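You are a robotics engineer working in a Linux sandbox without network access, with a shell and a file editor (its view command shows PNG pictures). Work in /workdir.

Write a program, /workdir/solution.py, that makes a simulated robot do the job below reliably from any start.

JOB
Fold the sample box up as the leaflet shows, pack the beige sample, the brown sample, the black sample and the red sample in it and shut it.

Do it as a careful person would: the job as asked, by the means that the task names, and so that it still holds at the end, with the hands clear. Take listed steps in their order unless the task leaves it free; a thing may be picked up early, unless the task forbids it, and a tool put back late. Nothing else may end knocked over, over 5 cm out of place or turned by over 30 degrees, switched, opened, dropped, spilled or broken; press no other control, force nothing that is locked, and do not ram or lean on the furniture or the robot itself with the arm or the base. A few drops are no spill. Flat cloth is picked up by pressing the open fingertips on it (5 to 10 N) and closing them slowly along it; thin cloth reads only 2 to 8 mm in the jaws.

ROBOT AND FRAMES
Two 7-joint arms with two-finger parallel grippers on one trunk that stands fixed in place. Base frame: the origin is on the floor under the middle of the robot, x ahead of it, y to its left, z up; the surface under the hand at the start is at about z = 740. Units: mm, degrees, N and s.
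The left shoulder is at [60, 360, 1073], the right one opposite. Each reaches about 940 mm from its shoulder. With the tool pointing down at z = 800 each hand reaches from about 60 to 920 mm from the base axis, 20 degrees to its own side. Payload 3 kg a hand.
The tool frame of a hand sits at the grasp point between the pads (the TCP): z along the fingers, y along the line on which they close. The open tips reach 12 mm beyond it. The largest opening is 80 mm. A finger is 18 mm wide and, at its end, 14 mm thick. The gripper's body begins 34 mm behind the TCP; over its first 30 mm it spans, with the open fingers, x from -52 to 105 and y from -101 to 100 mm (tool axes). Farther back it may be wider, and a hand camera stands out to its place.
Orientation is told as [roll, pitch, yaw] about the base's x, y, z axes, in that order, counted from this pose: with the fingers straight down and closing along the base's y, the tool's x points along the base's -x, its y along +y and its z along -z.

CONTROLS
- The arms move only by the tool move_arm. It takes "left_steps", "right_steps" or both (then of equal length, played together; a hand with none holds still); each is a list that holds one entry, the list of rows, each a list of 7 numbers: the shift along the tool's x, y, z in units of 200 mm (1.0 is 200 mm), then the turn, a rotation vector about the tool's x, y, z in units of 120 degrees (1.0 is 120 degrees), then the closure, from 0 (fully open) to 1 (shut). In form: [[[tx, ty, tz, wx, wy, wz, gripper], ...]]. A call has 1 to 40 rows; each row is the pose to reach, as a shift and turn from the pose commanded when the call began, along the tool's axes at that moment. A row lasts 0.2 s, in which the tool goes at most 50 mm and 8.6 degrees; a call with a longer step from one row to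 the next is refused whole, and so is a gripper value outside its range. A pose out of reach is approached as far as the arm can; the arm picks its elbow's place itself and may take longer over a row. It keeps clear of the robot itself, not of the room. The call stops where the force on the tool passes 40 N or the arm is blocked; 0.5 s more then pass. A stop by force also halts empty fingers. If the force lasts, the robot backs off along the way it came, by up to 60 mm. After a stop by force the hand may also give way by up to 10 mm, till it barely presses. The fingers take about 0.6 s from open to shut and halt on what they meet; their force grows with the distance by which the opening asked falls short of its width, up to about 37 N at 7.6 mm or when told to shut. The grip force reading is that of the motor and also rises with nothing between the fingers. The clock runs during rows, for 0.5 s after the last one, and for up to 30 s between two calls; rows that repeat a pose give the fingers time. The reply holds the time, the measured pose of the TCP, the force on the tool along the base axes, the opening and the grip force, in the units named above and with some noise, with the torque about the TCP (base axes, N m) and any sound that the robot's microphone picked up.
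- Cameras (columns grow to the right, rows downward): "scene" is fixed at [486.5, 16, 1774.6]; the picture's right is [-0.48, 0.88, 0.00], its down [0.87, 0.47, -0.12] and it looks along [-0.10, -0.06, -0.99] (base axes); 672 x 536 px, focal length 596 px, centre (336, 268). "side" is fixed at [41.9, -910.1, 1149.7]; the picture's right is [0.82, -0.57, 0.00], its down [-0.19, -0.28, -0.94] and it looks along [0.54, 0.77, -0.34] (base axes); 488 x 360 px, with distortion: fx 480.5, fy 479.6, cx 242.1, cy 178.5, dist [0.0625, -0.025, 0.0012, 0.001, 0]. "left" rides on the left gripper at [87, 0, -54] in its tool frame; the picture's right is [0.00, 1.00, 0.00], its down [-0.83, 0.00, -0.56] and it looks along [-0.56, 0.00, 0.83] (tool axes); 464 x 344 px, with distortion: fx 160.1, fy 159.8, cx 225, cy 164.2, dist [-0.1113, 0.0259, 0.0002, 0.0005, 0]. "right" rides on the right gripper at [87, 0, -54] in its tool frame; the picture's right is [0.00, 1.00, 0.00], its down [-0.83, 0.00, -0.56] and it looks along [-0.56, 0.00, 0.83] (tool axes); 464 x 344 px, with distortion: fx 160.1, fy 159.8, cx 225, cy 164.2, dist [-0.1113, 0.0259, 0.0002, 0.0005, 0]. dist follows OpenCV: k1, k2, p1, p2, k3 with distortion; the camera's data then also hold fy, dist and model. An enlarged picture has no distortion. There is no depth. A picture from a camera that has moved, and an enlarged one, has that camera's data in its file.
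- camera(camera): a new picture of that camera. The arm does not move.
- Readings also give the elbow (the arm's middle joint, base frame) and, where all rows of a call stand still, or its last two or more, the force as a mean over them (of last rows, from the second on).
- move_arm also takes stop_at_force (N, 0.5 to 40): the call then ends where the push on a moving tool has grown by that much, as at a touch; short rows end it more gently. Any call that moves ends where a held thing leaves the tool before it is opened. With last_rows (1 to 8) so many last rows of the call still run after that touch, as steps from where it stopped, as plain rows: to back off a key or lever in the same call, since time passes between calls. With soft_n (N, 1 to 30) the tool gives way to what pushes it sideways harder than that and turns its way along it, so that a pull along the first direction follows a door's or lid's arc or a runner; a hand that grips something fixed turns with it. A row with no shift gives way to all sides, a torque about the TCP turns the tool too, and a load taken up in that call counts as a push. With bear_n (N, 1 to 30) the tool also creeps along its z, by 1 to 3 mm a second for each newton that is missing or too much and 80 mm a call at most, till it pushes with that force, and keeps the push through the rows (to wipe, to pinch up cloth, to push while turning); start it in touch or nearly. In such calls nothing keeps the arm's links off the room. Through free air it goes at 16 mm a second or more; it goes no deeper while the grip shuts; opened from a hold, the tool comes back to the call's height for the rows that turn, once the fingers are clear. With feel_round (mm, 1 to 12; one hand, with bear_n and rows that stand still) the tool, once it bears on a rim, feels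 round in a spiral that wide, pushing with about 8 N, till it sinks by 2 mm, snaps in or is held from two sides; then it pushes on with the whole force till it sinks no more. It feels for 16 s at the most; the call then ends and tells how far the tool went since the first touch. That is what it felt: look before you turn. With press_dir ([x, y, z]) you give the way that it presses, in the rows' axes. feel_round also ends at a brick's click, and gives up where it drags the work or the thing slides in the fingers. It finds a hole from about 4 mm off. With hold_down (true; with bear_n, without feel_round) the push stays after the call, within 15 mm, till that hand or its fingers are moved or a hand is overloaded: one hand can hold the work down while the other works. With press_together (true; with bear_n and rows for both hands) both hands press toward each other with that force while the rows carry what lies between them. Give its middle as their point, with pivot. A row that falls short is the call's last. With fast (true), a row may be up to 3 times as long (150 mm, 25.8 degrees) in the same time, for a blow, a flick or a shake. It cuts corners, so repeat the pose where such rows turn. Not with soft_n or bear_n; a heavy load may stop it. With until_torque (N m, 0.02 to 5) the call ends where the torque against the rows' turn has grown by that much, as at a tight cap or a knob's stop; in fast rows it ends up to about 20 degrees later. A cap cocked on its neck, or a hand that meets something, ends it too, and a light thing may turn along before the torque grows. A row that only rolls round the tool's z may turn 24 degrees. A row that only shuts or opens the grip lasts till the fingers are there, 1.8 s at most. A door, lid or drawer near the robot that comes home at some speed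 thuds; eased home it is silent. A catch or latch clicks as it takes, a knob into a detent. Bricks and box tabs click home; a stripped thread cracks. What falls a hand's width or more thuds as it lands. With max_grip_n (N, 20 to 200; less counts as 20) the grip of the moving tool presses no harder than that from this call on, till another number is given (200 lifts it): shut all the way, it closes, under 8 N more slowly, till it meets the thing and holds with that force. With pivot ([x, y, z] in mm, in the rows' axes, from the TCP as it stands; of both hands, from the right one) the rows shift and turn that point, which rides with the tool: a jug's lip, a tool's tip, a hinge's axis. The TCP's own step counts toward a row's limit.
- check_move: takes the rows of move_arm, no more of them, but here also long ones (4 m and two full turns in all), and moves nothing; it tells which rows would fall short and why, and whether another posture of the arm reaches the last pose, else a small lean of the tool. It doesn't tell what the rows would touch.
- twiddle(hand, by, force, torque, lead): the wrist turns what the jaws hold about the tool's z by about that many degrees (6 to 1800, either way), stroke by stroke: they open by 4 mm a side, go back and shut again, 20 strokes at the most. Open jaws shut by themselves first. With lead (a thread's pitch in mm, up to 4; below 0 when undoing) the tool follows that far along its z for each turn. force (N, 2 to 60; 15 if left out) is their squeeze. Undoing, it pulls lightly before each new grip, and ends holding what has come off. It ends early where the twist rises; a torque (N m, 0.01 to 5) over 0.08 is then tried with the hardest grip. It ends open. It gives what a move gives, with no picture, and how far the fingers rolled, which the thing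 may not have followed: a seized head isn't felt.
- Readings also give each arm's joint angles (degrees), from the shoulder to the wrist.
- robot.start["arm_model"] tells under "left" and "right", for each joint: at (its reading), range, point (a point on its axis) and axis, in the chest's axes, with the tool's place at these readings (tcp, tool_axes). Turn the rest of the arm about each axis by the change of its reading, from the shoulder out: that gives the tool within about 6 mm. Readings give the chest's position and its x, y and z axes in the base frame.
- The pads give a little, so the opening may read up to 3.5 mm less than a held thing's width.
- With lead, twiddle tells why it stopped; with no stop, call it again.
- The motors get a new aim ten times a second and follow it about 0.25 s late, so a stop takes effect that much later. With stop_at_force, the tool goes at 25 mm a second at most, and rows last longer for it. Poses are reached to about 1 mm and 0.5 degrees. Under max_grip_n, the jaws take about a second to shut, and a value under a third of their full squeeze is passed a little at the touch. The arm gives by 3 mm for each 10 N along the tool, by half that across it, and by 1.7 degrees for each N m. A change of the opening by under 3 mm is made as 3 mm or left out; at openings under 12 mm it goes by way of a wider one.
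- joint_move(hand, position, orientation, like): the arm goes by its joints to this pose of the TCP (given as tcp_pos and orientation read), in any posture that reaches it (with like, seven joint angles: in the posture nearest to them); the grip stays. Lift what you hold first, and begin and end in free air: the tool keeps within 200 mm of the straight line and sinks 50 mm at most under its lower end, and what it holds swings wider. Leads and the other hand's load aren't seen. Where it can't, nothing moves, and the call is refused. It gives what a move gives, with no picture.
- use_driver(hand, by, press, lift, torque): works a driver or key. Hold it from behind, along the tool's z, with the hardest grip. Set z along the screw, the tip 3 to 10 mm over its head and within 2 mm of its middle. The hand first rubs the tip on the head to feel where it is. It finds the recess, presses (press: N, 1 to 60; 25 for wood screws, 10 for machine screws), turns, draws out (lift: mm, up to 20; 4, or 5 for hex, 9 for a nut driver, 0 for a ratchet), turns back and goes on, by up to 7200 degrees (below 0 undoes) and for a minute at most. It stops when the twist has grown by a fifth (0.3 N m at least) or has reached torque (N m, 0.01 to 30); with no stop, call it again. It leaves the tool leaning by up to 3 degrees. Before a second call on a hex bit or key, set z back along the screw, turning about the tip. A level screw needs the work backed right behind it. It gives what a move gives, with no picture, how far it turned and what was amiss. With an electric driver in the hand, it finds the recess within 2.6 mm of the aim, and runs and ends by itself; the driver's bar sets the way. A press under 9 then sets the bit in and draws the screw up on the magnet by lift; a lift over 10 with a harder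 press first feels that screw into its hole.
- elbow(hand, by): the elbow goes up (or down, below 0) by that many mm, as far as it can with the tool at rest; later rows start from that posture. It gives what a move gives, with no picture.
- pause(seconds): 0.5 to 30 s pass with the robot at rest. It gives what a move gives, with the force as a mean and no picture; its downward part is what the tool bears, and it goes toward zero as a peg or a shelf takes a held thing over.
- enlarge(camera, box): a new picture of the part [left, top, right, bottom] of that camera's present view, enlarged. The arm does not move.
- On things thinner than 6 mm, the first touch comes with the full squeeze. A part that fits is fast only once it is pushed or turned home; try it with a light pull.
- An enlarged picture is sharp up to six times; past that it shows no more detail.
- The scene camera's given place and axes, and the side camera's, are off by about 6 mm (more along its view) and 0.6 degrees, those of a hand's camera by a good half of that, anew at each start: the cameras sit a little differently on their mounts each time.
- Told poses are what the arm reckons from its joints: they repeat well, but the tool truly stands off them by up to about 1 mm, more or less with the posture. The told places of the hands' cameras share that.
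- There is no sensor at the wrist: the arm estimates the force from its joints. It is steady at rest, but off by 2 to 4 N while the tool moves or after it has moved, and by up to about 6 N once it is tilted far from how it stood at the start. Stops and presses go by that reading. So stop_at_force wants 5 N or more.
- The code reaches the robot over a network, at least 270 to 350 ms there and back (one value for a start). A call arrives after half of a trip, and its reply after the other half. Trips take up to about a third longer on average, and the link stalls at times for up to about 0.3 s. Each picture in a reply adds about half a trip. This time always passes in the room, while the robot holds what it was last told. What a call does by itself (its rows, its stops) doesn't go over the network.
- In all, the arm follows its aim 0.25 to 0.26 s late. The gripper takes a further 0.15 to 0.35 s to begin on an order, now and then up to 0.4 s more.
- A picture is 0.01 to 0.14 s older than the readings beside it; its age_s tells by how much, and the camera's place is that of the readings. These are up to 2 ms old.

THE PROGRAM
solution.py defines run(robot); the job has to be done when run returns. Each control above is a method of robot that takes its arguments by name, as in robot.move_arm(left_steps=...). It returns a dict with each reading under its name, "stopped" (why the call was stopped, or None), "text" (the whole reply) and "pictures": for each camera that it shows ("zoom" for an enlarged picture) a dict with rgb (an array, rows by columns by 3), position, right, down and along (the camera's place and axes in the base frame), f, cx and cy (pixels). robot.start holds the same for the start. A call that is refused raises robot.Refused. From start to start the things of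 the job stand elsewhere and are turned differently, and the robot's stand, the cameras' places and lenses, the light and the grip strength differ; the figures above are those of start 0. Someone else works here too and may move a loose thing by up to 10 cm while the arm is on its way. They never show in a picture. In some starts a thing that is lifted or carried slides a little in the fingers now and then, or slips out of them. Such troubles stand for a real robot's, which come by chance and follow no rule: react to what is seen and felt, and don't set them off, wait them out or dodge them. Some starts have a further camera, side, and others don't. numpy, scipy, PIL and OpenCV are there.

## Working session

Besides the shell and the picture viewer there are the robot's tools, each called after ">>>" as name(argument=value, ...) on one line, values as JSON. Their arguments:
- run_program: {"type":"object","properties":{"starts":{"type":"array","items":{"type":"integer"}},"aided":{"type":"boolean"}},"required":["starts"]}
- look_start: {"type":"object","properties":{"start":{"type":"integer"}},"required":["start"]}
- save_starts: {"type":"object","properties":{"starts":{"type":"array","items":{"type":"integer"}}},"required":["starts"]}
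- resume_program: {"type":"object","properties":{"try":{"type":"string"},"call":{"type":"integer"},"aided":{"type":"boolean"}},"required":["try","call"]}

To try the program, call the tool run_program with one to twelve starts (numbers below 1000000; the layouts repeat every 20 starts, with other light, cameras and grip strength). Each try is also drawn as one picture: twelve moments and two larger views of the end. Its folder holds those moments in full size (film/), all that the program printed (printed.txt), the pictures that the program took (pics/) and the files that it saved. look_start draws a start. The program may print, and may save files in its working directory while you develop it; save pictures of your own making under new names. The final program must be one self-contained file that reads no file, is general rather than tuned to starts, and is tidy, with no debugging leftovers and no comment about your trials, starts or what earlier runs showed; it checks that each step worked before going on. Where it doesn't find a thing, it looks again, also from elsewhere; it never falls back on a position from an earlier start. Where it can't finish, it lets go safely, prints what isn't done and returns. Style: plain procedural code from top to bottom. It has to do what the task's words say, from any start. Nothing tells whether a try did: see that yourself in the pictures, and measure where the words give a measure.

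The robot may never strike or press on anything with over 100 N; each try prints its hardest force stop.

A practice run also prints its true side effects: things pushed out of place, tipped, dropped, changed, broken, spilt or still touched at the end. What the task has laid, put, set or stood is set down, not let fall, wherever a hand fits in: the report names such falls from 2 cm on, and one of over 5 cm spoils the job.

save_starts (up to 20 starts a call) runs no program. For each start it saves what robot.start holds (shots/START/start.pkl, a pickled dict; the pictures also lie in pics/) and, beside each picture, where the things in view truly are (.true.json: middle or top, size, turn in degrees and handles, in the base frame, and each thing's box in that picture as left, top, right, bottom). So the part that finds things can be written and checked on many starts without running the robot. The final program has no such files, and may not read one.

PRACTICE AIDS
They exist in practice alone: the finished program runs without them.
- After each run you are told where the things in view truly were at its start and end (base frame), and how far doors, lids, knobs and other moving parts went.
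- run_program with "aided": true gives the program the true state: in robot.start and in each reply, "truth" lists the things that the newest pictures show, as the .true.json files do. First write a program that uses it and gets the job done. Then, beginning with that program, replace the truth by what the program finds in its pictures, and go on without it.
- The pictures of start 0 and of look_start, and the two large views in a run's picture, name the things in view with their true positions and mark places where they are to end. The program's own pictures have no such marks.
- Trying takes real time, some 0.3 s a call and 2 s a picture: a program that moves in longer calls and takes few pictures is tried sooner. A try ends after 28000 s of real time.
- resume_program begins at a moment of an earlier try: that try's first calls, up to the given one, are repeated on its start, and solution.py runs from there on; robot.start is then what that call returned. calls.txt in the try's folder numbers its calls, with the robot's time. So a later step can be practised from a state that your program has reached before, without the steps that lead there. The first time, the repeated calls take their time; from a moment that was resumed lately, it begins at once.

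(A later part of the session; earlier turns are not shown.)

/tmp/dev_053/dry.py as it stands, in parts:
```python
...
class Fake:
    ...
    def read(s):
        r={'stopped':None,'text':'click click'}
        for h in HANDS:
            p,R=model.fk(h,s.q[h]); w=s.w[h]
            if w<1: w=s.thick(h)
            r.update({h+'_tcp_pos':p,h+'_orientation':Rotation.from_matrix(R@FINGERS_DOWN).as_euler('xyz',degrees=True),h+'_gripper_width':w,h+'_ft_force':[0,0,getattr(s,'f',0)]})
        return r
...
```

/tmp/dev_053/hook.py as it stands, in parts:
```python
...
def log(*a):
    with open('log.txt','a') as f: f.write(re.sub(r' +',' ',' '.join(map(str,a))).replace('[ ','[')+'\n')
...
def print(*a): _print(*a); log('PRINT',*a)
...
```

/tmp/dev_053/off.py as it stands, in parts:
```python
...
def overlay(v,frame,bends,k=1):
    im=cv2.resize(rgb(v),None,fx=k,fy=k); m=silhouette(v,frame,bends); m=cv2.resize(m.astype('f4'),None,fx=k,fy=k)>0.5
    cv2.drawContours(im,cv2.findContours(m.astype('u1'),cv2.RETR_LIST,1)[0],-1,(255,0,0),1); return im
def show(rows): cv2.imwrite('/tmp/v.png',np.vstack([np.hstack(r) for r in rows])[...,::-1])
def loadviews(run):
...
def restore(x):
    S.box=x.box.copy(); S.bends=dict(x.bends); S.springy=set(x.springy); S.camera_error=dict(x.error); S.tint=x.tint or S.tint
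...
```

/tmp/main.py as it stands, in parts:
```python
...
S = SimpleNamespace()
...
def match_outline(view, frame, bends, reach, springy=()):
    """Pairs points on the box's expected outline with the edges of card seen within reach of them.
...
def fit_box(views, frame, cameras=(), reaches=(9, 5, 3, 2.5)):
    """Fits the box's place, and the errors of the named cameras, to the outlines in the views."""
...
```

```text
truly, at the end (base frame, mm): sample box middle [471.0, -18.0, 741.0], turned 178.0 degrees; sample middle [418.0, -7.0, 752.0], turned -92.0 degrees; sample box inside top [471.0, -20.0, 743.0], turned 178.0 degrees; sample middle [470.0, -10.0, 752.0], turned -92.0 degrees; sample middle [523.0, -12.0, 752.0], turned -92.0 degrees; sample middle [469.0, -69.0, 752.0], turned 178.0 degrees; sample box wall top middle [473.0, 60.0, 789.0], turned to 82.5 degrees (shut 90.0, open 0.0); sample box front wall middle [473.0, 64.0, 765.0], turned to 89.4 degrees (shut 90.0, open 0.0); sample box inner wall middle [473.0, 57.0, 766.0], turned to 96.5 degrees (shut 90.0, open 0.0); sample box right front ear middle [416.0, 62.0, 765.0], turned to 89.6 degrees (shut 90.0, open 0.0); sample box lid flap middle [473.0, 52.0, 765.0], turned to 85.5 degrees (shut 90.0, open 0.0); sample box left front ear middle [531.0, 58.0, 765.0], turned to 89.6 degrees (shut 90.0, open 0.0); sample box lid middle [470.0, -25.0, 786.0], turned to 94.2 degrees (shut 90.0, open 0.0); sample box right side middle [384.0, -15.0, 765.0], turned to 89.6 degrees (shut 90.0, open 0.0); sample box right lid wing middle [389.0, -20.0, 768.0], turned to 91.3 degrees (shut 90.0, open 0.0); sample box left side middle [557.0, -21.0, 765.0], turned to 89.6 degrees (shut 90.0, open 0.0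)
truly, parts that move: sample box left back ear turns from 90 (shut) to 0 (open) degrees: 0 at the start, -29.1 to 153.8 on the way, 89.4 at the end; sample box left side turns from 90 (shut) to 0 (open) degrees: 0 at the start, 0 to 147 on the way, 89.6 at the end; sample box back wall turns from 90 (shut) to 0 (open) degrees: -0 at the start, -0.2 to 90.6 on the way, 87.4 at the end; sample box left lid wing turns from 90 (shut) to 0 (open) degrees: 0 at the start, 0 to 154.1 on the way, 90.6 at the end; sample box lid turns from 90 (shut) to 0 (open) degrees: 0 at the start, -0.8 to 94.4 on the way, 94.2 at the end; sample box left front ear turns from 90 (shut) to 0 (open) degrees: -0 at the start, -29.1 to 157.7 on the way, 89.6 at the end; sample box front wall turns from 90 (shut) to 0 (open) degrees: -0 at the start, -0 to 90.8 on the way, 89.4 at the end; sample box right back ear turns from 90 (shut) to 0 (open) degrees: 0 at the start, -37 to 155.2 on the way, 89.4 at the end
lock the front wall: the front wall is 17 mm thick between the fingers
The box is folded, packed and shut.

start 12: the program ran to its end; ended at 814 s after 374 calls; force stops 0; side effects: none; picture: runs/057_start12/film.png
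truly, at the start (base frame, mm): sample box middle [433.0, -136.0, 741.0], turned -141.0 degrees; sample middle [347.0, 308.0, 749.0], turned 61.0 degrees; sample box inside top [434.0, -137.0, 743.0], turned -141.0 degrees; sample middle [435.0, 181.0, 749.0], turned -97.0 degrees; sample middle [547.0, 171.0, 749.0], turned -8.0 degrees; sample middle [347.0, 150.0, 749.0], turned 15.0 degrees; sample box left back ear middle [584.0, -149.0, 741.0], turned to 0.0 degrees (shut 90.0, open 0.0); sample box left lid wing middle [641.0, -237.0, 741.0], turned to 0.0 degrees (shut 90.0, open 0.0); sample box left side middle [519.0, -67.0, 741.0], turned to 0.0 degrees (shut 90.0, open 0.0); sample box back wall middle [498.0, -218.0, 741.0], turned to -0.0 degrees (shut 90.0, open 0.0); sample box lid middle [560.0, -296.0, 741.0], turned to 0.0 degrees (shut 90.0, open 0.0); leaflet middle [855.0, -78.0, 873.0], turned -76.0 degrees; sample box left front ear middle [452.0, 17.0, 741.0], turned to -0.0 degrees (shut 90.0, open 0.0); sample box lid flap middle [620.0, -371.0, 741.0], turned to 0.0 degrees (shut 90.0, open 0.0); sample box right back ear middle [412.0, -286.0, 741.0], turned to 0.0 degrees (shut 90.0, open 0.0); sample box right lid wing middle [484.0, -361.0, 741.0], turned to 0.0 degrees (shut 90.0, open 0.0)
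truly, at the end (base frame, mm): sample box middle [507.0, -6.0, 741.0], turned 179.0 degrees; sample middle [453.0, 4.0, 752.0], turned 87.0 degrees; sample box inside top [507.0, -8.0, 743.0], turned 179.0 degrees; sample middle [507.0, 4.0, 752.0], turned -92.0 degrees; sample middle [559.0, 0.0, 752.0], turned 91.0 degrees; sample middle [506.0, -57.0, 752.0], turned -2.0 degrees; sample box wall top middle [508.0, 72.0, 789.0], turned to 87.2 degrees (shut 90.0, open 0.0); sample box front wall middle [508.0, 76.0, 765.0], turned to 89.4 degrees (shut 90.0, open 0.0); sample box lid flap middle [508.0, 64.0, 772.0], turned to 87.5 degrees (shut 90.0, open 0.0); sample box inner wall middle [508.0, 69.0, 766.0], turned to 91.9 degrees (shut 90.0, open 0.0); sample box right front ear middle [451.0, 74.0, 765.0], turned to 89.6 degrees (shut 90.0, open 0.0); sample box left front ear middle [566.0, 71.0, 765.0], turned to 89.6 degrees (shut 90.0, open 0.0); sample box lid middle [507.0, -13.0, 790.0], turned to 91.9 degrees (shut 90.0, open 0.0); sample box right lid wing middle [425.0, -8.0, 772.0], turned to 91.1 degrees (shut 90.0, open 0.0); sample box right side middle [420.0, -4.0, 765.0], turned to 89.9 degrees (shut 90.0, open 0.0); sample box left lid wing middle [588.0, -12.0, 772.0], turned to 91.0 degrees (shut 90.0, open 0.0)
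truly, parts that move: sample box left back ear turns from 90 (shut) to 0 (open) degrees: 0 at the start, -29.1 to 152.4 on the way, 89.4 at the end; sample box left lid wing turns from 90 (shut) to 0 (open) degrees: 0 at the start, 0 to 154.4 on the way, 91 at the end; sample box left side turns from 90 (shut) to 0 (open) degrees: 0 at the start, 0 to 147 on the way, 89.4 at the end; sample box back wall turns from 90 (shut) to 0 (open) degrees: -0 at the start, -0.2 to 90.6 on the way, 87.2 at the end; sample box lid turns from 90 (shut) to 0 (open) degrees: 0 at the start, -0.7 to 92.3 on the way, 91.9 at the end; sample box left front ear turns from 90 (shut) to 0 (open) degrees: -0 at the start, -29.2 to 154.2 on the way, 89.6 at the end; sample box lid flap turns from 90 (shut) to 0 (open) degrees: 0 at the start, 0 to 133 on the way, 87.5 at the end; sample box right back ear turns from 90 (shut) to 0 (open) degrees: 0 at the start, -44.8 to 157.7 on the way, 89.4 at the end
The box is folded, packed and shut.

start 14: the program ran to its end; ended at 847 s after 403 calls; force stops 3, the hardest at 40 N; side effects: none; picture: runs/057_start14/film.png
truly, at the start (base frame, mm): sample box middle [477.0, -167.0, 741.0], turned -172.0 degrees; sample middle [431.0, 154.0, 749.0], turned 164.0 degrees; sample box inside top [477.0, -169.0, 743.0], turned -172.0 degrees; sample middle [498.0, 349.0, 749.0], turned 42.0 degrees; sample middle [571.0, 116.0, 749.0], turned 178.0 degrees; sample middle [577.0, 233.0, 749.0], turned 134.0 degrees; sample box left side middle [586.0, -152.0, 741.0], turned to 0.0 degrees (shut 90.0, open 0.0); sample box back wall middle [491.0, -271.0, 741.0], turned to -0.0 degrees (shut 90.0, open 0.0); sample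 box left back ear middle [600.0, -256.0, 741.0], turned to 0.0 degrees (shut 90.0, open 0.0); sample box front wall middle [463.0, -63.0, 741.0], turned to -0.0 degrees (shut 90.0, open 0.0); sample box left front ear middle [572.0, -46.0, 741.0], turned to -0.0 degrees (shut 90.0, open 0.0); sample box right side middle [368.0, -182.0, 741.0], turned to 0.0 degrees (shut 90.0, open 0.0); sample box wall top middle [460.0, -36.0, 741.0], turned to -0.0 degrees (shut 90.0, open 0.0); sample box right back ear middle [382.0, -286.0, 741.0], turned to 0.0 degrees (shut 90.0, open 0.0); sample box lid middle [505.0, -370.0, 741.0], turned to 0.0 degrees (shut 90.0, open 0.0); sample box left lid wing middle [604.0, -360.0, 741.0], turned to 0.0 degrees (shut 90.0, open 0.0)
truly, at the end (base frame, mm): sample box middle [482.0, -11.0, 741.0], turned -179.0 degrees; sample middle [429.0, -2.0, 752.0], turned -90.0 degrees; sample box inside top [482.0, -12.0, 743.0], turned -179.0 degrees; sample middle [480.0, -1.0, 752.0], turned 90.0 degrees; sample middle [534.0, -2.0, 752.0], turned -90.0 degrees; sample middle [482.0, -64.0, 752.0], turned 179.0 degrees; sample box wall top middle [481.0, 68.0, 789.0], turned to 83.7 degrees (shut 90.0, open 0.0); sample box front wall middle [481.0, 71.0, 765.0], turned to 89.4 degrees (shut 90.0, open 0.0); sample box lid flap middle [481.0, 60.0, 772.0], turned to 87.6 degrees (shut 90.0, open 0.0); sample box inner wall middle [481.0, 64.0, 766.0], turned to 95.4 degrees (shut 90.0, open 0.0); sample box left front ear middle [539.0, 68.0, 765.0], turned to 89.6 degrees (shut 90.0, open 0.0); sample box right front ear middle [424.0, 67.0, 765.0], turned to 89.6 degrees (shut 90.0, open 0.0); sample box lid middle [482.0, -18.0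, 790.0], turned to 91.8 degrees (shut 90.0, open 0.0); sample box left lid wing middle [564.0, -14.0, 772.0], turned to 90.7 degrees (shut 90.0, open 0.0); sample box right lid wing middle [400.0, -15.0, 772.0], turned to 91.6 degrees (shut 90.0, open 0.0); sample box left side middle [568.0, -10.0, 765.0], turned to 89.4 degrees (shut 90.0, open 0.0)
truly, parts that move: sample box left side turns from 90 (shut) to 0 (open) degrees: 0 at the start, 0 to 149 on the way, 89.4 at the end; sample box back wall turns from 90 (shut) to 0 (open) degrees: -0 at the start, -0.2 to 90.6 on the way, 87.2 at the end; sample box left back ear turns from 90 (shut) to 0 (open) degrees: 0 at the start, -37.5 to 155.2 on the way, 89.4 at the end; sample box front wall turns from 90 (shut) to 0 (open) degrees: -0 at the start, -0 to 90.7 on the way, 89.4 at the end; sample box left front ear turns from 90 (shut) to 0 (open) degrees: -0 at the start, -37.6 to 157.1 on the way, 89.6 at the end; sample box right side turns from 90 (shut) to 0 (open) degrees: 0 at the start, 0 to 151.8 on the way, 89.8 at the end; sample box wall top turns from 90 (shut) to 0 (open) degrees: -0 at the start, -0.4 to 98.2 on the way, 83.7 at the end; sample box right back ear turns from 90 (shut) to 0 (open) degrees: 0 at the start, -48.6 to 158.6 on the way, 89.4 at the end
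pack the brown sample: the sample slipped out of the fingers
pack the brown sample: the sample slipped out of the fingers
The box is folded, packed and shut.

start 16: the program ran to its end; ended at 855 s after 409 calls; force stops 4, the hardest at 40 N; side effects: none; picture: runs/057_start16/film.png
truly, at the start (base frame, mm): sample box middle [447.0, -182.0, 741.0], turned 156.0 degrees; sample middle [580.0, 124.0, 749.0], turned -61.0 degrees; sample box inside top [446.0, -184.0, 743.0], turned 156.0 degrees; sample middle [417.0, 94.0, 749.0], turned 166.0 degrees; sample middle [496.0, 151.0, 749.0], turned 87.0 degrees; sample middle [647.0, -9.0, 749.0], turned -55.0 degrees; sample box left back ear middle [505.0, -323.0, 741.0], turned to 0.0 degrees (shut 90.0, open 0.0); sample box left side middle [548.0, -227.0, 741.0], turned to 0.0 degrees (shut 90.0, open 0.0); sample box left lid wing middle [454.0, -413.0, 741.0], turned to 0.0 degrees (shut 90.0, open 0.0); sample box back wall middle [404.0, -278.0, 741.0], turned to -0.0 degrees (shut 90.0, open 0.0); sample box left front ear middle [591.0, -129.0, 741.0], turned to -0.0 degrees (shut 90.0, open 0.0); sample box lid middle [364.0, -370.0, 741.0], turned to 0.0 degrees (shut 90.0, open 0.0); leaflet middle [829.0, -237.0, 873.0], turned -92.0 degrees; sample box front wall middle [490.0, -86.0, 741.0], turned to -0.0 degrees (shut 90.0, open 0.0); sample box wall top middle [501.0, -61.0, 741.0], turned to -0.0 degrees (shut 90.0, open 0.0); sample box lid flap middle [325.0, -457.0, 741.0], turned to 0.0 degrees (shut 90.0, open 0.0)
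truly, at the end (base frame, mm): sample box middle [507.0, -10.0, 741.0], turned 178.0 degrees; sample middle [455.0, 1.0, 752.0], turned -93.0 degrees; sample box inside top [507.0, -11.0, 743.0], turned 178.0 degrees; sample middle [510.0, 0.0, 752.0], turned -92.0 degrees; sample middle [561.0, -4.0, 752.0], turned 85.0 degrees; sample middle [505.0, -62.0, 752.0], turned 177.0 degrees; sample box wall top middle [510.0, 69.0, 789.0], turned to 83.3 degrees (shut 90.0, open 0.0); sample box front wall middle [511.0, 72.0, 765.0], turned to 89.4 degrees (shut 90.0, open 0.0); sample box lid flap middle [510.0, 60.0, 772.0], turned to 87.6 degrees (shut 90.0, open 0.0); sample box inner wall middle [510.0, 65.0, 766.0], turned to 95.7 degrees (shut 90.0, open 0.0); sample box right front ear middle [453.0, 71.0, 765.0], turned to 89.6 degrees (shut 90.0, open 0.0); sample box left front ear middle [568.0, 66.0, 765.0], turned to 89.6 degrees (shut 90.0, open 0.0); sample box lid middle [507.0, -17.0, 790.0], turned to 91.9 degrees (shut 90.0, open 0.0); sample box right lid wing middle [426.0, -10.0, 772.0], turned to 92.4 degrees (shut 90.0, open 0.0); sample box right side middle [421.0, -6.0, 765.0], turned to 89.9 degrees (shut 90.0, open 0.0); sample box left lid wing middle [589.0, -17.0, 772.0], turned to 90.2 degrees (shut 90.0, open 0.0)
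truly, parts that move: sample box left back ear turns from 90 (shut) to 0 (open) degrees: 0 at the start, -28.6 to 155.2 on the way, 89.4 at the end; sample box left side turns from 90 (shut) to 0 (open) degrees: 0 at the start, 0 to 146.9 on the way, 89.4 at the end; sample box left lid wing turns from 90 (shut) to 0 (open) degrees: 0 at the start, 0 to 153.1 on the way, 90.2 at the end; sample box back wall turns from 90 (shut) to 0 (open) degrees: -0 at the start, -0.2 to 90.6 on the way, 87.2 at the end; sample box left front ear turns from 90 (shut) to 0 (open) degrees: -0 at the start, -28.7 to 157.1 on the way, 89.6 at the end; sample box lid turns from 90 (shut) to 0 (open) degrees: 0 at the start, -0.9 to 92.5 on the way, 91.9 at the end; sample box front wall turns from 90 (shut) to 0 (open) degrees: -0 at the start, -0 to 90.9 on the way, 89.4 at the end; sample box wall top turns from 90 (shut) to 0 (open) degrees: -0 at the start, -0.4 to 98.2 on the way, 83.3 at the end
The box is folded, packed and shut.

start 17: the program ran to its end; ended at 837 s after 401 calls; force stops 4, the hardest at 40 N; side effects: none; picture: runs/057_start17/film.png
truly, at the start (base frame, mm): sample box middle [467.0, -171.0, 741.0], turned 159.0 degrees; sample middle [358.0, 53.0, 749.0], turned -139.0 degrees; sample box inside top [467.0, -173.0, 743.0], turned 159.0 degrees; sample middle [510.0, 329.0, 749.0], turned 1.0 degrees; sample middle [441.0, 157.0, 749.0], turned -22.0 degrees; sample middle [583.0, 243.0, 749.0], turned 85.0 degrees; sample box left side middle [570.0, -212.0, 741.0], turned to 0.0 degrees (shut 90.0, open 0.0); sample box front wall middle [506.0, -73.0, 741.0], turned to -0.0 degrees (shut 90.0, open 0.0); sample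 box wall top middle [516.0, -48.0, 741.0], turned to -0.0 degrees (shut 90.0, open 0.0); sample box left front ear middle [609.0, -111.0, 741.0], turned to -0.0 degrees (shut 90.0, open 0.0); sample box back wall middle [429.0, -269.0, 741.0], turned to -0.0 degrees (shut 90.0, open 0.0); sample box inner wall middle [525.0, -24.0, 741.0], turned to 0.0 degrees (shut 90.0, open 0.0); sample box right side middle [365.0, -131.0, 741.0], turned to 0.0 degrees (shut 90.0, open 0.0); sample box left back ear middle [532.0, -309.0, 741.0], turned to 0.0 degrees (shut 90.0, open 0.0); sample box right front ear middle [404.0, -31.0, 741.0], turned to -0.0 degrees (shut 90.0, open 0.0); sample box right back ear middle [327.0, -229.0, 741.0], turned to 0.0 degrees (shut 90.0, open 0.0)
truly, at the end (base frame, mm): sample box middle [511.0, -12.0, 741.0], turned 178.0 degrees; sample middle [512.0, -3.0, 752.0], turned -92.0 degrees; sample box inside top [511.0, -14.0, 743.0], turned 178.0 degrees; sample middle [460.0, 0.0, 752.0], turned 89.0 degrees; sample middle [566.0, -6.0, 752.0], turned 88.0 degrees; sample middle [510.0, -63.0, 752.0], turned -3.0 degrees; sample box wall top middle [514.0, 67.0, 789.0], turned to 84.3 degrees (shut 90.0, open 0.0); sample box front wall middle [514.0, 70.0, 765.0], turned to 89.4 degrees (shut 90.0, open 0.0); sample box inner wall middle [514.0, 63.0, 766.0], turned to 94.8 degrees (shut 90.0, open 0.0); sample box right front ear middle [457.0, 69.0, 765.0], turned to 89.6 degrees (shut 90.0, open 0.0); sample box lid flap middle [514.0, 58.0, 766.0], turned to 85.9 degrees (shut 90.0, open 0.0); sample box left front ear middle [572.0, 64.0, 765.0], turned to 89.6 degrees (shut 90.0, open 0.0); sample box lid middle [511.0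, -19.0, 787.0], turned to 93.8 degrees (shut 90.0, open 0.0); sample box right side middle [424.0, -8.0, 765.0], turned to 89.8 degrees (shut 90.0, open 0.0); sample box right lid wing middle [429.0, -13.0, 769.0], turned to 91.5 degrees (shut 90.0, open 0.0); sample box left side middle [598.0, -16.0, 765.0], turned to 89.6 degrees (shut 90.0, open 0.0)
truly, parts that move: sample box left side turns from 90 (shut) to 0 (open) degrees: 0 at the start, 0 to 150.9 on the way, 89.6 at the end; sample box front wall turns from 90 (shut) to 0 (open) degrees: -0 at the start, -0 to 90.7 on the way, 89.4 at the end; sample box wall top turns from 90 (shut) to 0 (open) degrees: -0 at the start, -0.5 to 97.7 on the way, 84.3 at the end; sample box left front ear turns from 90 (shut) to 0 (open) degrees: -0 at the start, -44.9 to 154.9 on the way, 89.6 at the end; sample box back wall turns from 90 (shut) to 0 (open) degrees: -0 at the start, -0.2 to 90.6 on the way, 87.4 at the end; sample box inner wall turns from 90 (shut) to 0 (open) degrees: 0 at the start, 0 to 109.5 on the way, 94.8 at the end; sample box right side turns from 90 (shut) to 0 (open) degrees: 0 at the start, 0 to 153 on the way, 89.8 at the end; sample box left back ear turns from 90 (shut) to 0 (open) degrees: 0 at the start, -44.8 to 156.1 on the way, 89.4 at the end
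The box is folded, packed and shut.
```

```bash
cd /workdir; cp -r dev /tmp/dev_057; sed -n '/stage 5/,/stage 6/p' runs/057_start0/log.txt | cut -c1-170;  sed -n '/stage 6/,/stage 7/p' runs/057_start0/log.txt | grep "bw=\|lid=\|LOC" | cut -c1-170; sed -n '/stage 7/,$p' runs/057_start0/log.txt | head -12 | cut -c1-190; echo; sed -n '/stage 7/,$p' runs/057_start8/log.txt | head -24 | cut -c1-200; grep -h BEND runs/057_*/log.txt | tr '\n' ';'
```

```text
==== stage 5 call 260
[261] withdraw:272 531.2 R[39.5 -394.4 140. ] F[1 1 0] w0.0 lF[-4 4 28] | box[-0.7 2.6 0.2] 
[262] withdraw:267 532.4 L[-1.4 -149.6 30.1] F[0 -1 -1] w0.0 | box[-1.7 4.6 0.2] 
[263] withdraw:272 535.8 L[41.2 290.4 131.1] F[-1 0 1] w0.0 | box[-1.8 4.6 0.2] 
[264] raise_back_wall:1164 joint 540.6 R[10.4 78.6 155.1] F[2 0 0] w0.0 q[31 21 15 115 7 56 40] | box[-1.7 4.5 0.2] 
[265] raise_back_wall:1164 542.0 R[10.5 78.5 155. ] F[2 0 0] w39.9 | box[-1.7 4.5 0.2] 
[266] LOC r [428.2 -20.2 0.5] err [0.8 -0.6 0.1] hits 85 0.85
[267] raise_back_wall:1166 545.1 R[10. 78.2 13.7] F[1 0 -1] w39.9 | 
[268] raise_back_wall:1167 546.5 R[10. 78.2 13.8] F[1 0 -1] w9.2 | in=90 
[269] raise_back_wall:1173 550.5 R[9.4 -94.5 162.2] F[-2 2 0] w9.2 | ebF=89 ebN=89 bw=88 box[-1. -85. 0.2] 
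[270] raise_back_wall:1174 pause 557.3 lF[0 0 0] rF[-2 1 0] | box[-1. -85. 0.2] 
[271] raise_back_wall:1176 561.1 R[10.8 75.5 31.5] F[1 0 0] w9.2 | ebF=85 ebN=86 bw=36 
[272] raise_back_wall:1177 563.1 R[9.8 77.8 14.7] F[1 0 1] w9.2 | box[-1.8 -0.4 -0.1] 
[273] raise_back_wall:1178 564.9 R[9.9 78. 14.8] F[1 0 0] w40.3 | top=88 box[-1.6 -0.4 -0.1] 
[274] raise_back_wall:1179 566.1 R[10.5 77.8 70.6] F[2 1 0] w40.3 | box[-1.6 -0.4 -0.1] 
[275] withdraw:267 567.3 R[21.1 78.6 108.9] F[2 1 0] w40.3 | box[-1.6 -0.4 -0.1] 
[276] withdraw:272 570.9 R[35.2 -401. 230.6] F[1 1 0] w40.3 | 
[277] raise_back_wall:1181 joint 573.2 L[0.3 39.6 169.9] F[1 2 0] w0.0 q[-39 43 84 132 -54 57 -10] | box[-1.5 -0.5 -0.1] 
[278] raise_back_wall:1181 575.0 L[0.2 39.9 169.9] F[1 1 0] w79.9 | box[-1.5 -0.5 -0.1] 
[279] LOC l [424.7 -20.1 0.6] err [-2. 0.5 0.2] hits 144 1.00
BEND back wall 30.0 true 35.9
==== stage 6 call 279
[290] LOC l [425.9 -19.6 -0.5] err [-0.7 1. -0.8] hits 41 0.68 hits 40 0.68
[306] LOC l [425.8 -19.1 -0.3] err [-0.8 1.5 -0.6] hits 43 0.69 hits 43 0.69
[322] LOC l [425.9 -19.3 -0.3] err [-0.7 1.3 -0.6] hits 41 0.66 hits 41 0.66
[338] LOC l [427.3 -18.7 0.4] err [0.7 1.9 0.1] hits 64 0.97
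==== stage 7 call 342
[343] shut_lid:1270 joint 696.5 L[-0.3 60. 189.7] F[0 -1 0] w73.3 q[-47 44 90 135 -54 60 -11] | box[-0.7 -2. -0.1] 
[344] shut_lid:1270 698.3 L[-0.3 59.9 189.7] F[0 -1 0] w0.0 | box[-0.7 -2. -0.1] 
[345] LOC l [425. -20.8 0.5] err [-1.6 -0.2 0.1] hits 143 1.00
[346] shut_lid:1272 701.2 L[-0.3 82.8 56.9] F[-1 0 1] w0.0 | box[1.6 0.2 -0.1] 
[347] shut_lid:1273 703.6 L[0.4 82.4 49.3] F[0 4 15] w0.0 | box[1.6 0.2 -0.1] 
[348] stand_back_wall:1261 joint 708.6 R[0.1 -326.9 134.8] F[1 0 -1] w40.3 q[-114 77 81 153 -53 54 -70] | lid=-3 box[-1.5 1.9 -2.4] 
[349] stand_back_wall:1261 710.4 R[0. -326.7 134.9] F[1 0 -1] w0.0 | box[-1.5 1.9 -2.4] 
[350] stand_back_wall:1262 712.3 R[-0. -286.6 55.6] F[1 1 0] w0.0 | box[-1.5 1.9 -2.4] 
[351] stand_back_wall:1263 715.7 R[4.7 -194.1 147.6] F[4 -2 2] w0.0 | lid=-45 box[-1.1 7.2 -2.1] | 13 (right hand): passed its limit at 46 N 
PRINT shut the lid: stopped in row 13 (right hand): the force on the tool passed its limit at 46 N (the readings are from after the stop); the commanded pose is now the measured one
[352] withdraw:267 716.9 R[2.7 -220. 177.2] F[2 2 -1] w0.0 | lid=-27 box[-0.4 7.2 -1.4] 

==== stage 7 call 389
[390] shut_lid:1270 joint 824.8 L[0.4 59.7 190.4] F[1 -2 -2] w73.4 q[-43 44 86 130 -52 60 -18] | box[-1.9 -1.8 0.1] 
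[391] shut_lid:1270 826.9 L[0.8 60.1 189.9] F[0 -1 -1] w0.0 | box[-1.9 -1.8 0.1] 
[392] LOC l [457.8 -21.2 -2.4] err [0.1 -0.6 -0.1] hits 141 1.00
[393] shut_lid:1272 830.1 L[-0.1 83.7 56.6] F[0 0 -1] w0.0 | 
[394] shut_lid:1273 832.6 L[0.1 82.8 49.5] F[-2 2 16] w0.0 | 
[395] stand_back_wall:1261 joint 837.6 R[0.2 -327. 133.7] F[-1 0 -1] w40.3 q[-112 76 80 152 -54 51 -67] | lid=-2 flap=66 box[-7.5 1.3 -5.4] 
[396] stand_back_wall:1261 839.0 R[0. -327. 133.9] F[0 0 -1] w0.0 | box[-7.5 1.3 -5.4] 
[397] stand_back_wall:1262 841.2 R[0.1 -287.2 56.1] F[-1 0 -1] w0.0 | box[-7.5 1.3 -5.4] 
[398] stand_back_wall:1263 848.5 R[0. -124.6 47.7] F[-2 0 -1] w0.0 | ebF=88 ebN=88 bw=71 lid=4 box[-7.8 1.2 -5.6] 
[399] stand_back_wall:1265 851.4 R[1.4 -85.8 61.1] F[0 -8 -1] w0.0 | ebF=92 ebN=92 bw=91 lid=12 box[-7.8 1.2 -5.6] 
[400] shut_lid:1275 854.7 R[3.6 -39.3 82.9] F[-1 -1 3] w0.0 | lid=50 flap=64 box[-5.8 7.2 -2.6] | 12 (left hand): passed its limit at 40 N 
PRINT shut the lid: stopped in row 12 (left hand): the force on the tool passed its limit at 40 N (the readings are from after the stop); the commanded pose is now the measured one
[401] withdraw:267 855.9 R[3.5 -56. 117.7] F[-1 -2 -1] w0.0 | bw=82 lid=33 box[-4.8 7.2 -2.6] 
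[402] withdraw:272 859.0 R[28.5 -392.5 232.1] F[-1 0 -1] w0.0 | ebF=86 ebN=86 bw=44 box[-5. 7.4 -2.9] 
[403] withdraw:267 860.3 L[0.9 112.1 80.7] F[-1 0 -1] w0.0 | box[-5. 7.4 -2.9] 
[404] withdraw:272 862.9 L[-0.7 283.7 233. ] F[-1 1 0] w0.0 | lid=22 box[-4.8 7.2 -2.6] 
[405] shut_lid:1270 joint 865.7 L[0.4 60.5 189.4] F[1 1 -1] w0.0 q[-43 43 86 130 -52 60 -18] | box[-4.9 7.4 -2.8] 
[406] LOC l [453. -14.4 -5.4] err [0.1 -0.5 -0.2] hits 142 1.00
[407] shut_lid:1272 868.8 L[-0.4 82.2 57.3] F[-2 0 0] w0.0 | 
[408] shut_lid:1273 871.3 L[0.8 81.5 50.2] F[-3 2 15] w0.0 | 
[409] stand_back_wall:1261 joint 873.0 R[-0.1 -326.8 133.9] F[0 0 -2] w0.0 q[-116 76 79 157 -58 49 -63] | 
[410] stand_back_wall:1262 875.1 R[0. -286.9 56.7] F[0 -1 -1] w0.0 | 
[411] stand_back_wall:1263 882.4 R[-0.8 -124.9 47.9] F[-2 -1 -1] w0.0 | bw=56 lid=26 
BEND back wall 30.0 true 35.9;BEND back wall 30.0 true 36.4;BEND lid 88.0 true 91.6;BEND back wall 27.0 true 36.0;BEND lid 88.0 true 94.2;BEND back wall 27.0 true 36.6;BEND lid 88.0 true 91.9;BEND back wall 27.0 true 36.3;BEND lid 88.0 true 91.8;BEND back wall 27.0 true 36.7;BEND lid 88.0 true 91.9;BEND back wall 30.0 true 36.6;BEND lid 88.0 true 93.8;BEND back wall 30.0 true 36.4;BEND lid 88.0 true 93.5;BEND back wall 27.0 true 36.5;BEND lid 88.0 true 92.9;BEND back wall 30.0 true 36.6;
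```

```bash
cd /workdir && cat > /tmp/v2.py <<'E'
exec(open('/workdir/dev/off.py').read())
rows=[]
for run in ('057_start0','057_start12'):
    V=loadviews(run)
    S.to_edge=pickle.load(open(f'/workdir/runs/{run}/state6.pkl','rb'))['to_edge']
    X=[x for x in V if x.hand=='left' and x.bends['back wall'] and x.by=='locate']
    row=[]
    for x in (X[0],X[1]):
        restore(x); b={k:v for k,v in x.true_bends.items() if v is not None}
        if x is X[0]:
            print({k:b[k] for k in ('back wall','lid','flap','wing+','wing-')})
            S.box=fit_box([x.view],S.box).frame
            for a in range(21,48,3):
                m,e=match_outline(x.view,S.box,{**S.bends,'back wall':a},2); print(a,sum(len(k[1]) for k in m),e,end='; ')
            print()
        im=overlay(x.view,x.true,{**S.bends,**b},2)
        m,e=match_outline(x.view,x.true,S.bends,2.5,S.springy)
        for n,p,seen,out in m:
            for a in seen: cv2.circle(im,tuple((a*2).astype(int)),2,(0,255,0),-1)
        row.append(im[:,100:900])
    rows.append(row)
show(rows)
E
python3 /tmp/v2.py; for s in 3 11; do sed -n '/stage 3/,/stage 4/p' runs/057_start$s/log.txt | grep "roll_front\|press_tabs\|PRINT\|lock_front" | cut -c1-170 | head -12; done
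```

```text
{'back wall': 35.9, 'lid': -0.7, 'flap': 75.3, 'wing+': 90.1, 'wing-': 89.5}
21 178 217; 24 181 206; 27 198 202; 30 201 201; 33 201 201; 36 197 197; 39 195 195; 42 183 188; 45 177 186; 
{'back wall': 36.6, 'lid': -0.7, 'flap': 76.6, 'wing+': 91.0, 'wing-': 91.1}
21 184 215; 24 185 206; 27 201 203; 30 199 199; 33 196 196; 36 195 195; 39 188 192; 42 180 189; 45 168 182; 
[162] lock_front_wall:1125 joint 325.4 L[44.2 170. 130.4] F[1 -1 0] w36.0 q[-48 46 73 125 -51 58 58] rF[1 -2 30] | 
[163] lock_front_wall:1125 326.9 L[45.2 170.5 130.4] F[1 -2 0] w0.0 rF[2 0 27] | 
[173] roll_front_wall:1090 356.1 L[57.5 162.5 57.3] F[0 -1 1] w69.0 rF[0 -3 29] | fw=54 
[174] roll_front_wall:1091 359.8 L[58.1 80.8 41.2] F[1 3 7] w69.0 rF[0 -4 28] | efF=99 efN=102 fw=91 top=59 in=25 
[180] press_tabs_home:1106 371.6 L[50.8 74.3 12.3] F[-1 -5 5] w17.9 rF[0 -3 28] | top=80 in=87 
[181] press_tabs_home:1108 373.2 L[50.8 74.4 12.3] F[-1 -4 5] w17.6 rF[0 -2 28] | 
[182] lock_front_wall:1134 375.3 L[51.6 75.4 15.3] F[1 0 0] w41.8 rF[0 -3 28] | fw=88 in=73 
PRINT lock the front wall: the front wall is 18 mm thick between the fingers
[193] lock_front_wall:1125 joint 395.7 L[44.5 170.6 129.1] F[0 0 1] w41.4 q[-47 46 73 125 -51 58 58] rF[2 0 27] | box[0.2 2. -0.1] 
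[194] lock_front_wall:1125 398.1 L[45.2 169.5 129.5] F[1 0 1] w0.0 rF[1 1 27] | box[0.2 2. -0.1] 
[195] roll_front_wall:1087 401.0 L[59.1 96.6 40.7] F[1 -1 1] w79.8 rF[1 1 27] | box[0.2 2. -0. ] 
[196] roll_front_wall:1088 404.2 L[59.5 68.4 45.2] F[1 2 4] w44.5 rF[2 -2 27] | efF=89 efN=89 fw=87 
[165] lock_front_wall:1125 joint 327.4 L[44.8 170.3 130.3] F[1 0 1] w36.0 q[-51 45 77 131 -52 56 62] rF[2 2 26] | 
[166] lock_front_wall:1125 329.0 L[44.3 170.3 130.4] F[1 1 1] w0.0 rF[1 2 27] | 
[176] roll_front_wall:1090 357.8 L[57.9 162.5 56.1] F[0 1 1] w68.8 rF[-2 -2 28] | fw=52 box[4.2 -1.4 -1.6] 
[177] roll_front_wall:1091 361.4 L[58.6 80.5 39.3] F[0 0 6] w68.8 rF[-2 -2 27] | efF=97 efN=97 fw=91 top=68 in=20 box[4.3 -1.1 -1.7] 
[183] press_tabs_home:1106 372.6 L[50.9 73.7 11.8] F[-2 -4 7] w16.8 rF[1 1 27] | efF=90 efN=90 fw=89 top=77 in=91 box[3.3 -0.3 -0.9] 
[184] press_tabs_home:1108 374.2 L[50.9 73.8 11.8] F[-2 -3 7] w16.6 rF[1 1 26] | box[3.3 -0.3 -0.9] 
[185] lock_front_wall:1134 376.2 L[51.8 75.8 13.8] F[1 -1 -1] w41.2 rF[1 1 27] | top=76 in=80 box[3.3 -0.3 -0.9] 
PRINT lock the front wall: the front wall is 17 mm thick between the fingers
[196] lock_front_wall:1125 joint 397.6 L[45.1 170.1 130.4] F[0 0 1] w40.9 q[-50 46 76 129 -52 57 60] rF[0 -1 27] | 
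[197] lock_front_wall:1125 399.0 L[44.4 170.1 129.8] F[1 0 1] w0.0 rF[0 -2 27] | 
[198] roll_front_wall:1087 401.8 L[57.4 97.2 38.7] F[1 1 -2] w79.8 rF[0 -2 27] | 
[199] roll_front_wall:1088 405.1 L[57.9 69.1 43.9] F[3 2 0] w44.1 rF[-1 -1 28] | efF=89 efN=89 fw=86 
```

View /tmp/v.png

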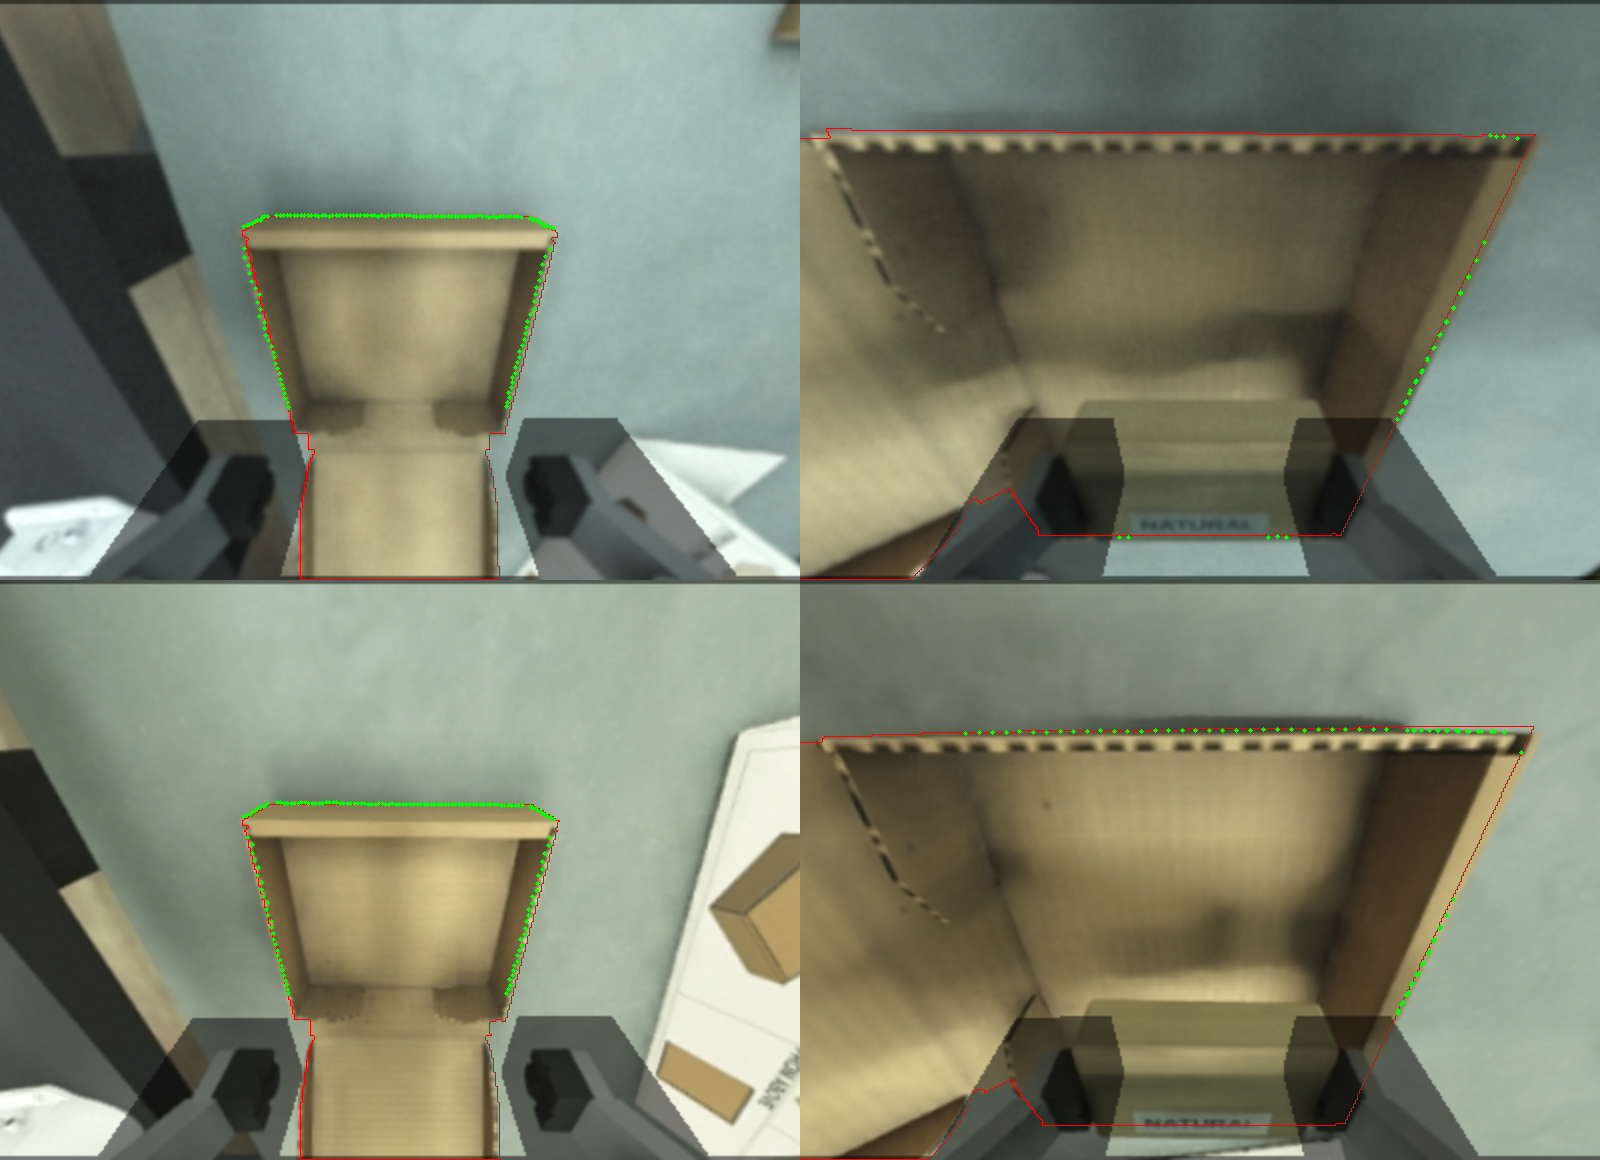

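```bash
cd /workdir && for s in 0 3 5 8 10 11 12 14 16 17; do echo -n "$s: "; sed -n '/stage 6/,/stage 7/p' runs/057_start$s/log.txt | grep LOC | sed 's/.*err //; s/hits //g' | tr '\n' '|'; echo; done; cat > dev/lockstat.py <<'E'
import sys,re,glob
for d in sorted(glob.glob(f'/workdir/runs/{sys.argv[1]}*')):
    A={}; out=[]
    for l in open(d+'/log.txt'):
        for k,v in re.findall(r'(\w+)=(-?\d+)',l): A[k]=int(v)
        if 'roll_front_wall' in l or 'press_tabs_home' in l:
            w=re.search(r' w([\d.]+)',l).group(1); s=f"{A.get('top')}/{A.get('in')}"+(f"w{float(w):.0f}" if 'press' in l else '')+('!' if 'limit' in l else '')+('c' if 'click' in l else '')
            if not out: out.append(f"sides {A.get('sF')},{A.get('sN')}")
            if s!=out[-1]: out.append(s)
        if 'PRINT lock' in l: out.append('FAIL\n    ')
    print(d.split('_')[-1],*out)
E
python3 dev/lockstat.py 057; python3 dev/lockstat.py 056
```

```text
0: [-0.7 1. -0.8] 41 0.68 40 0.68|[-0.8 1.5 -0.6] 43 0.69 43 0.69|[-0.7 1.3 -0.6] 41 0.66 41 0.66|[0.7 1.9 0.1] 64 0.97|
3: [0.9 0.9 -0.2] 78 0.84|[0.9 0.6 -0.2] 92 1.00|[1. 0.7 -0.5] 65 0.76 65 0.76|[0.9 1.2 -0.1] 94 1.00|
5: [0.7 -0.4 -0.8] 89 1.00|[0.9 -0.2 -0.7] 88 1.00|[0.7 0. -0.7] 73 0.78 73 0.78|[0.9 -0.2 -0.7] 93 1.00|
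8: [2.2 1.6 -0.2] 92 0.84|[1.8 1.4 -0.3] 73 0.78 73 0.78|[1.9 1.8 -0.2] 73 0.78 73 0.78|[1.8 1.7 -0.3] 73 0.78 73 0.78|
10: [-0.8 1.1 0.1] 68 0.77 68 0.77|[-1.6 0.6 0.1] 78 0.92|[-1.5 0.5 -0.1] 89 0.96|[-1.1 0.8 0.1] 67 0.77 67 0.77|
11: [0.9 -0. -0.7] 73 0.78 73 0.78|[0.9 -0.2 -0.6] 68 0.77 69 0.78|[0.9 -0.2 -0.6] 66 0.76 66 0.76|[0.7 -0.2 -0.6] 66 0.77 69 0.64|
12: [0.6 1.5 -0.4] 89 0.81|[0.4 1.4 -0.5] 73 0.79 73 0.79|[0.3 1.1 -0.5] 73 0.78 72 0.78|[0.4 1.3 -0.5] 73 0.78 73 0.78|
14: [-0.3 -0.4 -0.3] 72 0.78 72 0.78|[-0.2 -0.2 -0.3] 70 0.80 70 0.80|[0.1 -0.3 -0.3] 73 0.78 73 0.78|[-0.3 -0.7 -0.4] 73 0.78 73 0.78|
16: [1. -0.2 -0.3] 67 0.77 70 0.64|[1. 0.5 -0.3] 71 0.78 71 0.78|[0.9 0.1 -0.4] 73 0.78 73 0.78|[0.9 0.1 -0.4] 73 0.78 73 0.78|
17: [0.5 1.2 -0.1] 46 0.70 66 0.76|[0.5 0.8 -0.1] 65 0.76 65 0.76|[0.5 0.9 -0.2] 65 0.76 65 0.76|[0.6 1.1 -0.1] 67 0.76 67 0.76|
start0 sides 84,87 19/8 69/18 70/110w9 77/103w9 90/89w16c
start10 sides 86,87 21/6 70/16 69/105w12 69/110w9 71/110w9 81/100w9c
start11 sides 86,86 18/8 68/20 77/91w17 FAIL
     56/51 73/107w9 77/103w10 81/98w11c
start12 sides 85,87 20/5 68/18 72/108w9 77/104w9 89/90w16c
start14 sides 87,88 28/9 70/18 71/109w9 71/109w9! 71/105w16 69/111w9! 69/111w9 70/111w9 85/94w16c
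start16 sides 85,86 20/9 66/21 72/108w9 76/104w10 82/98w10c
start17 sides 87,88 28/5 73/14 72/100w15 69/110w10 72/110w9 77/103w10 83/97w10c
start3 sides 84,86 16/9 59/25 80/87w18 FAIL
     56/48 71/101w14 71/103w13 FAIL
     56/57 70/110w9 80/101w9c
start5 sides 88,88 7/20 52/40 70/110w9 73/108w9 80/100w9!c
start8 sides 85,89 16/9 68/21 71/109w9 76/104w10 85/94w11c
start1 sides 89,88 8/18 53/39 71/109w9 76/104w9 76/104w9! 81/98w16c
start10
start11
start15 sides 86,88 21/7 71/15 72/108w9 78/103w9 88/91w16c
start2 sides 83,88 21/4 65/18 71/109w9 89/90w16c
start5
start8
start9 sides 87,90 26/7 75/14 70/110w9 70/110w9! 70/110w16 70/110w9 70/106w12 76/102w17 76/102w9 76/102w11 84/96w12c
```

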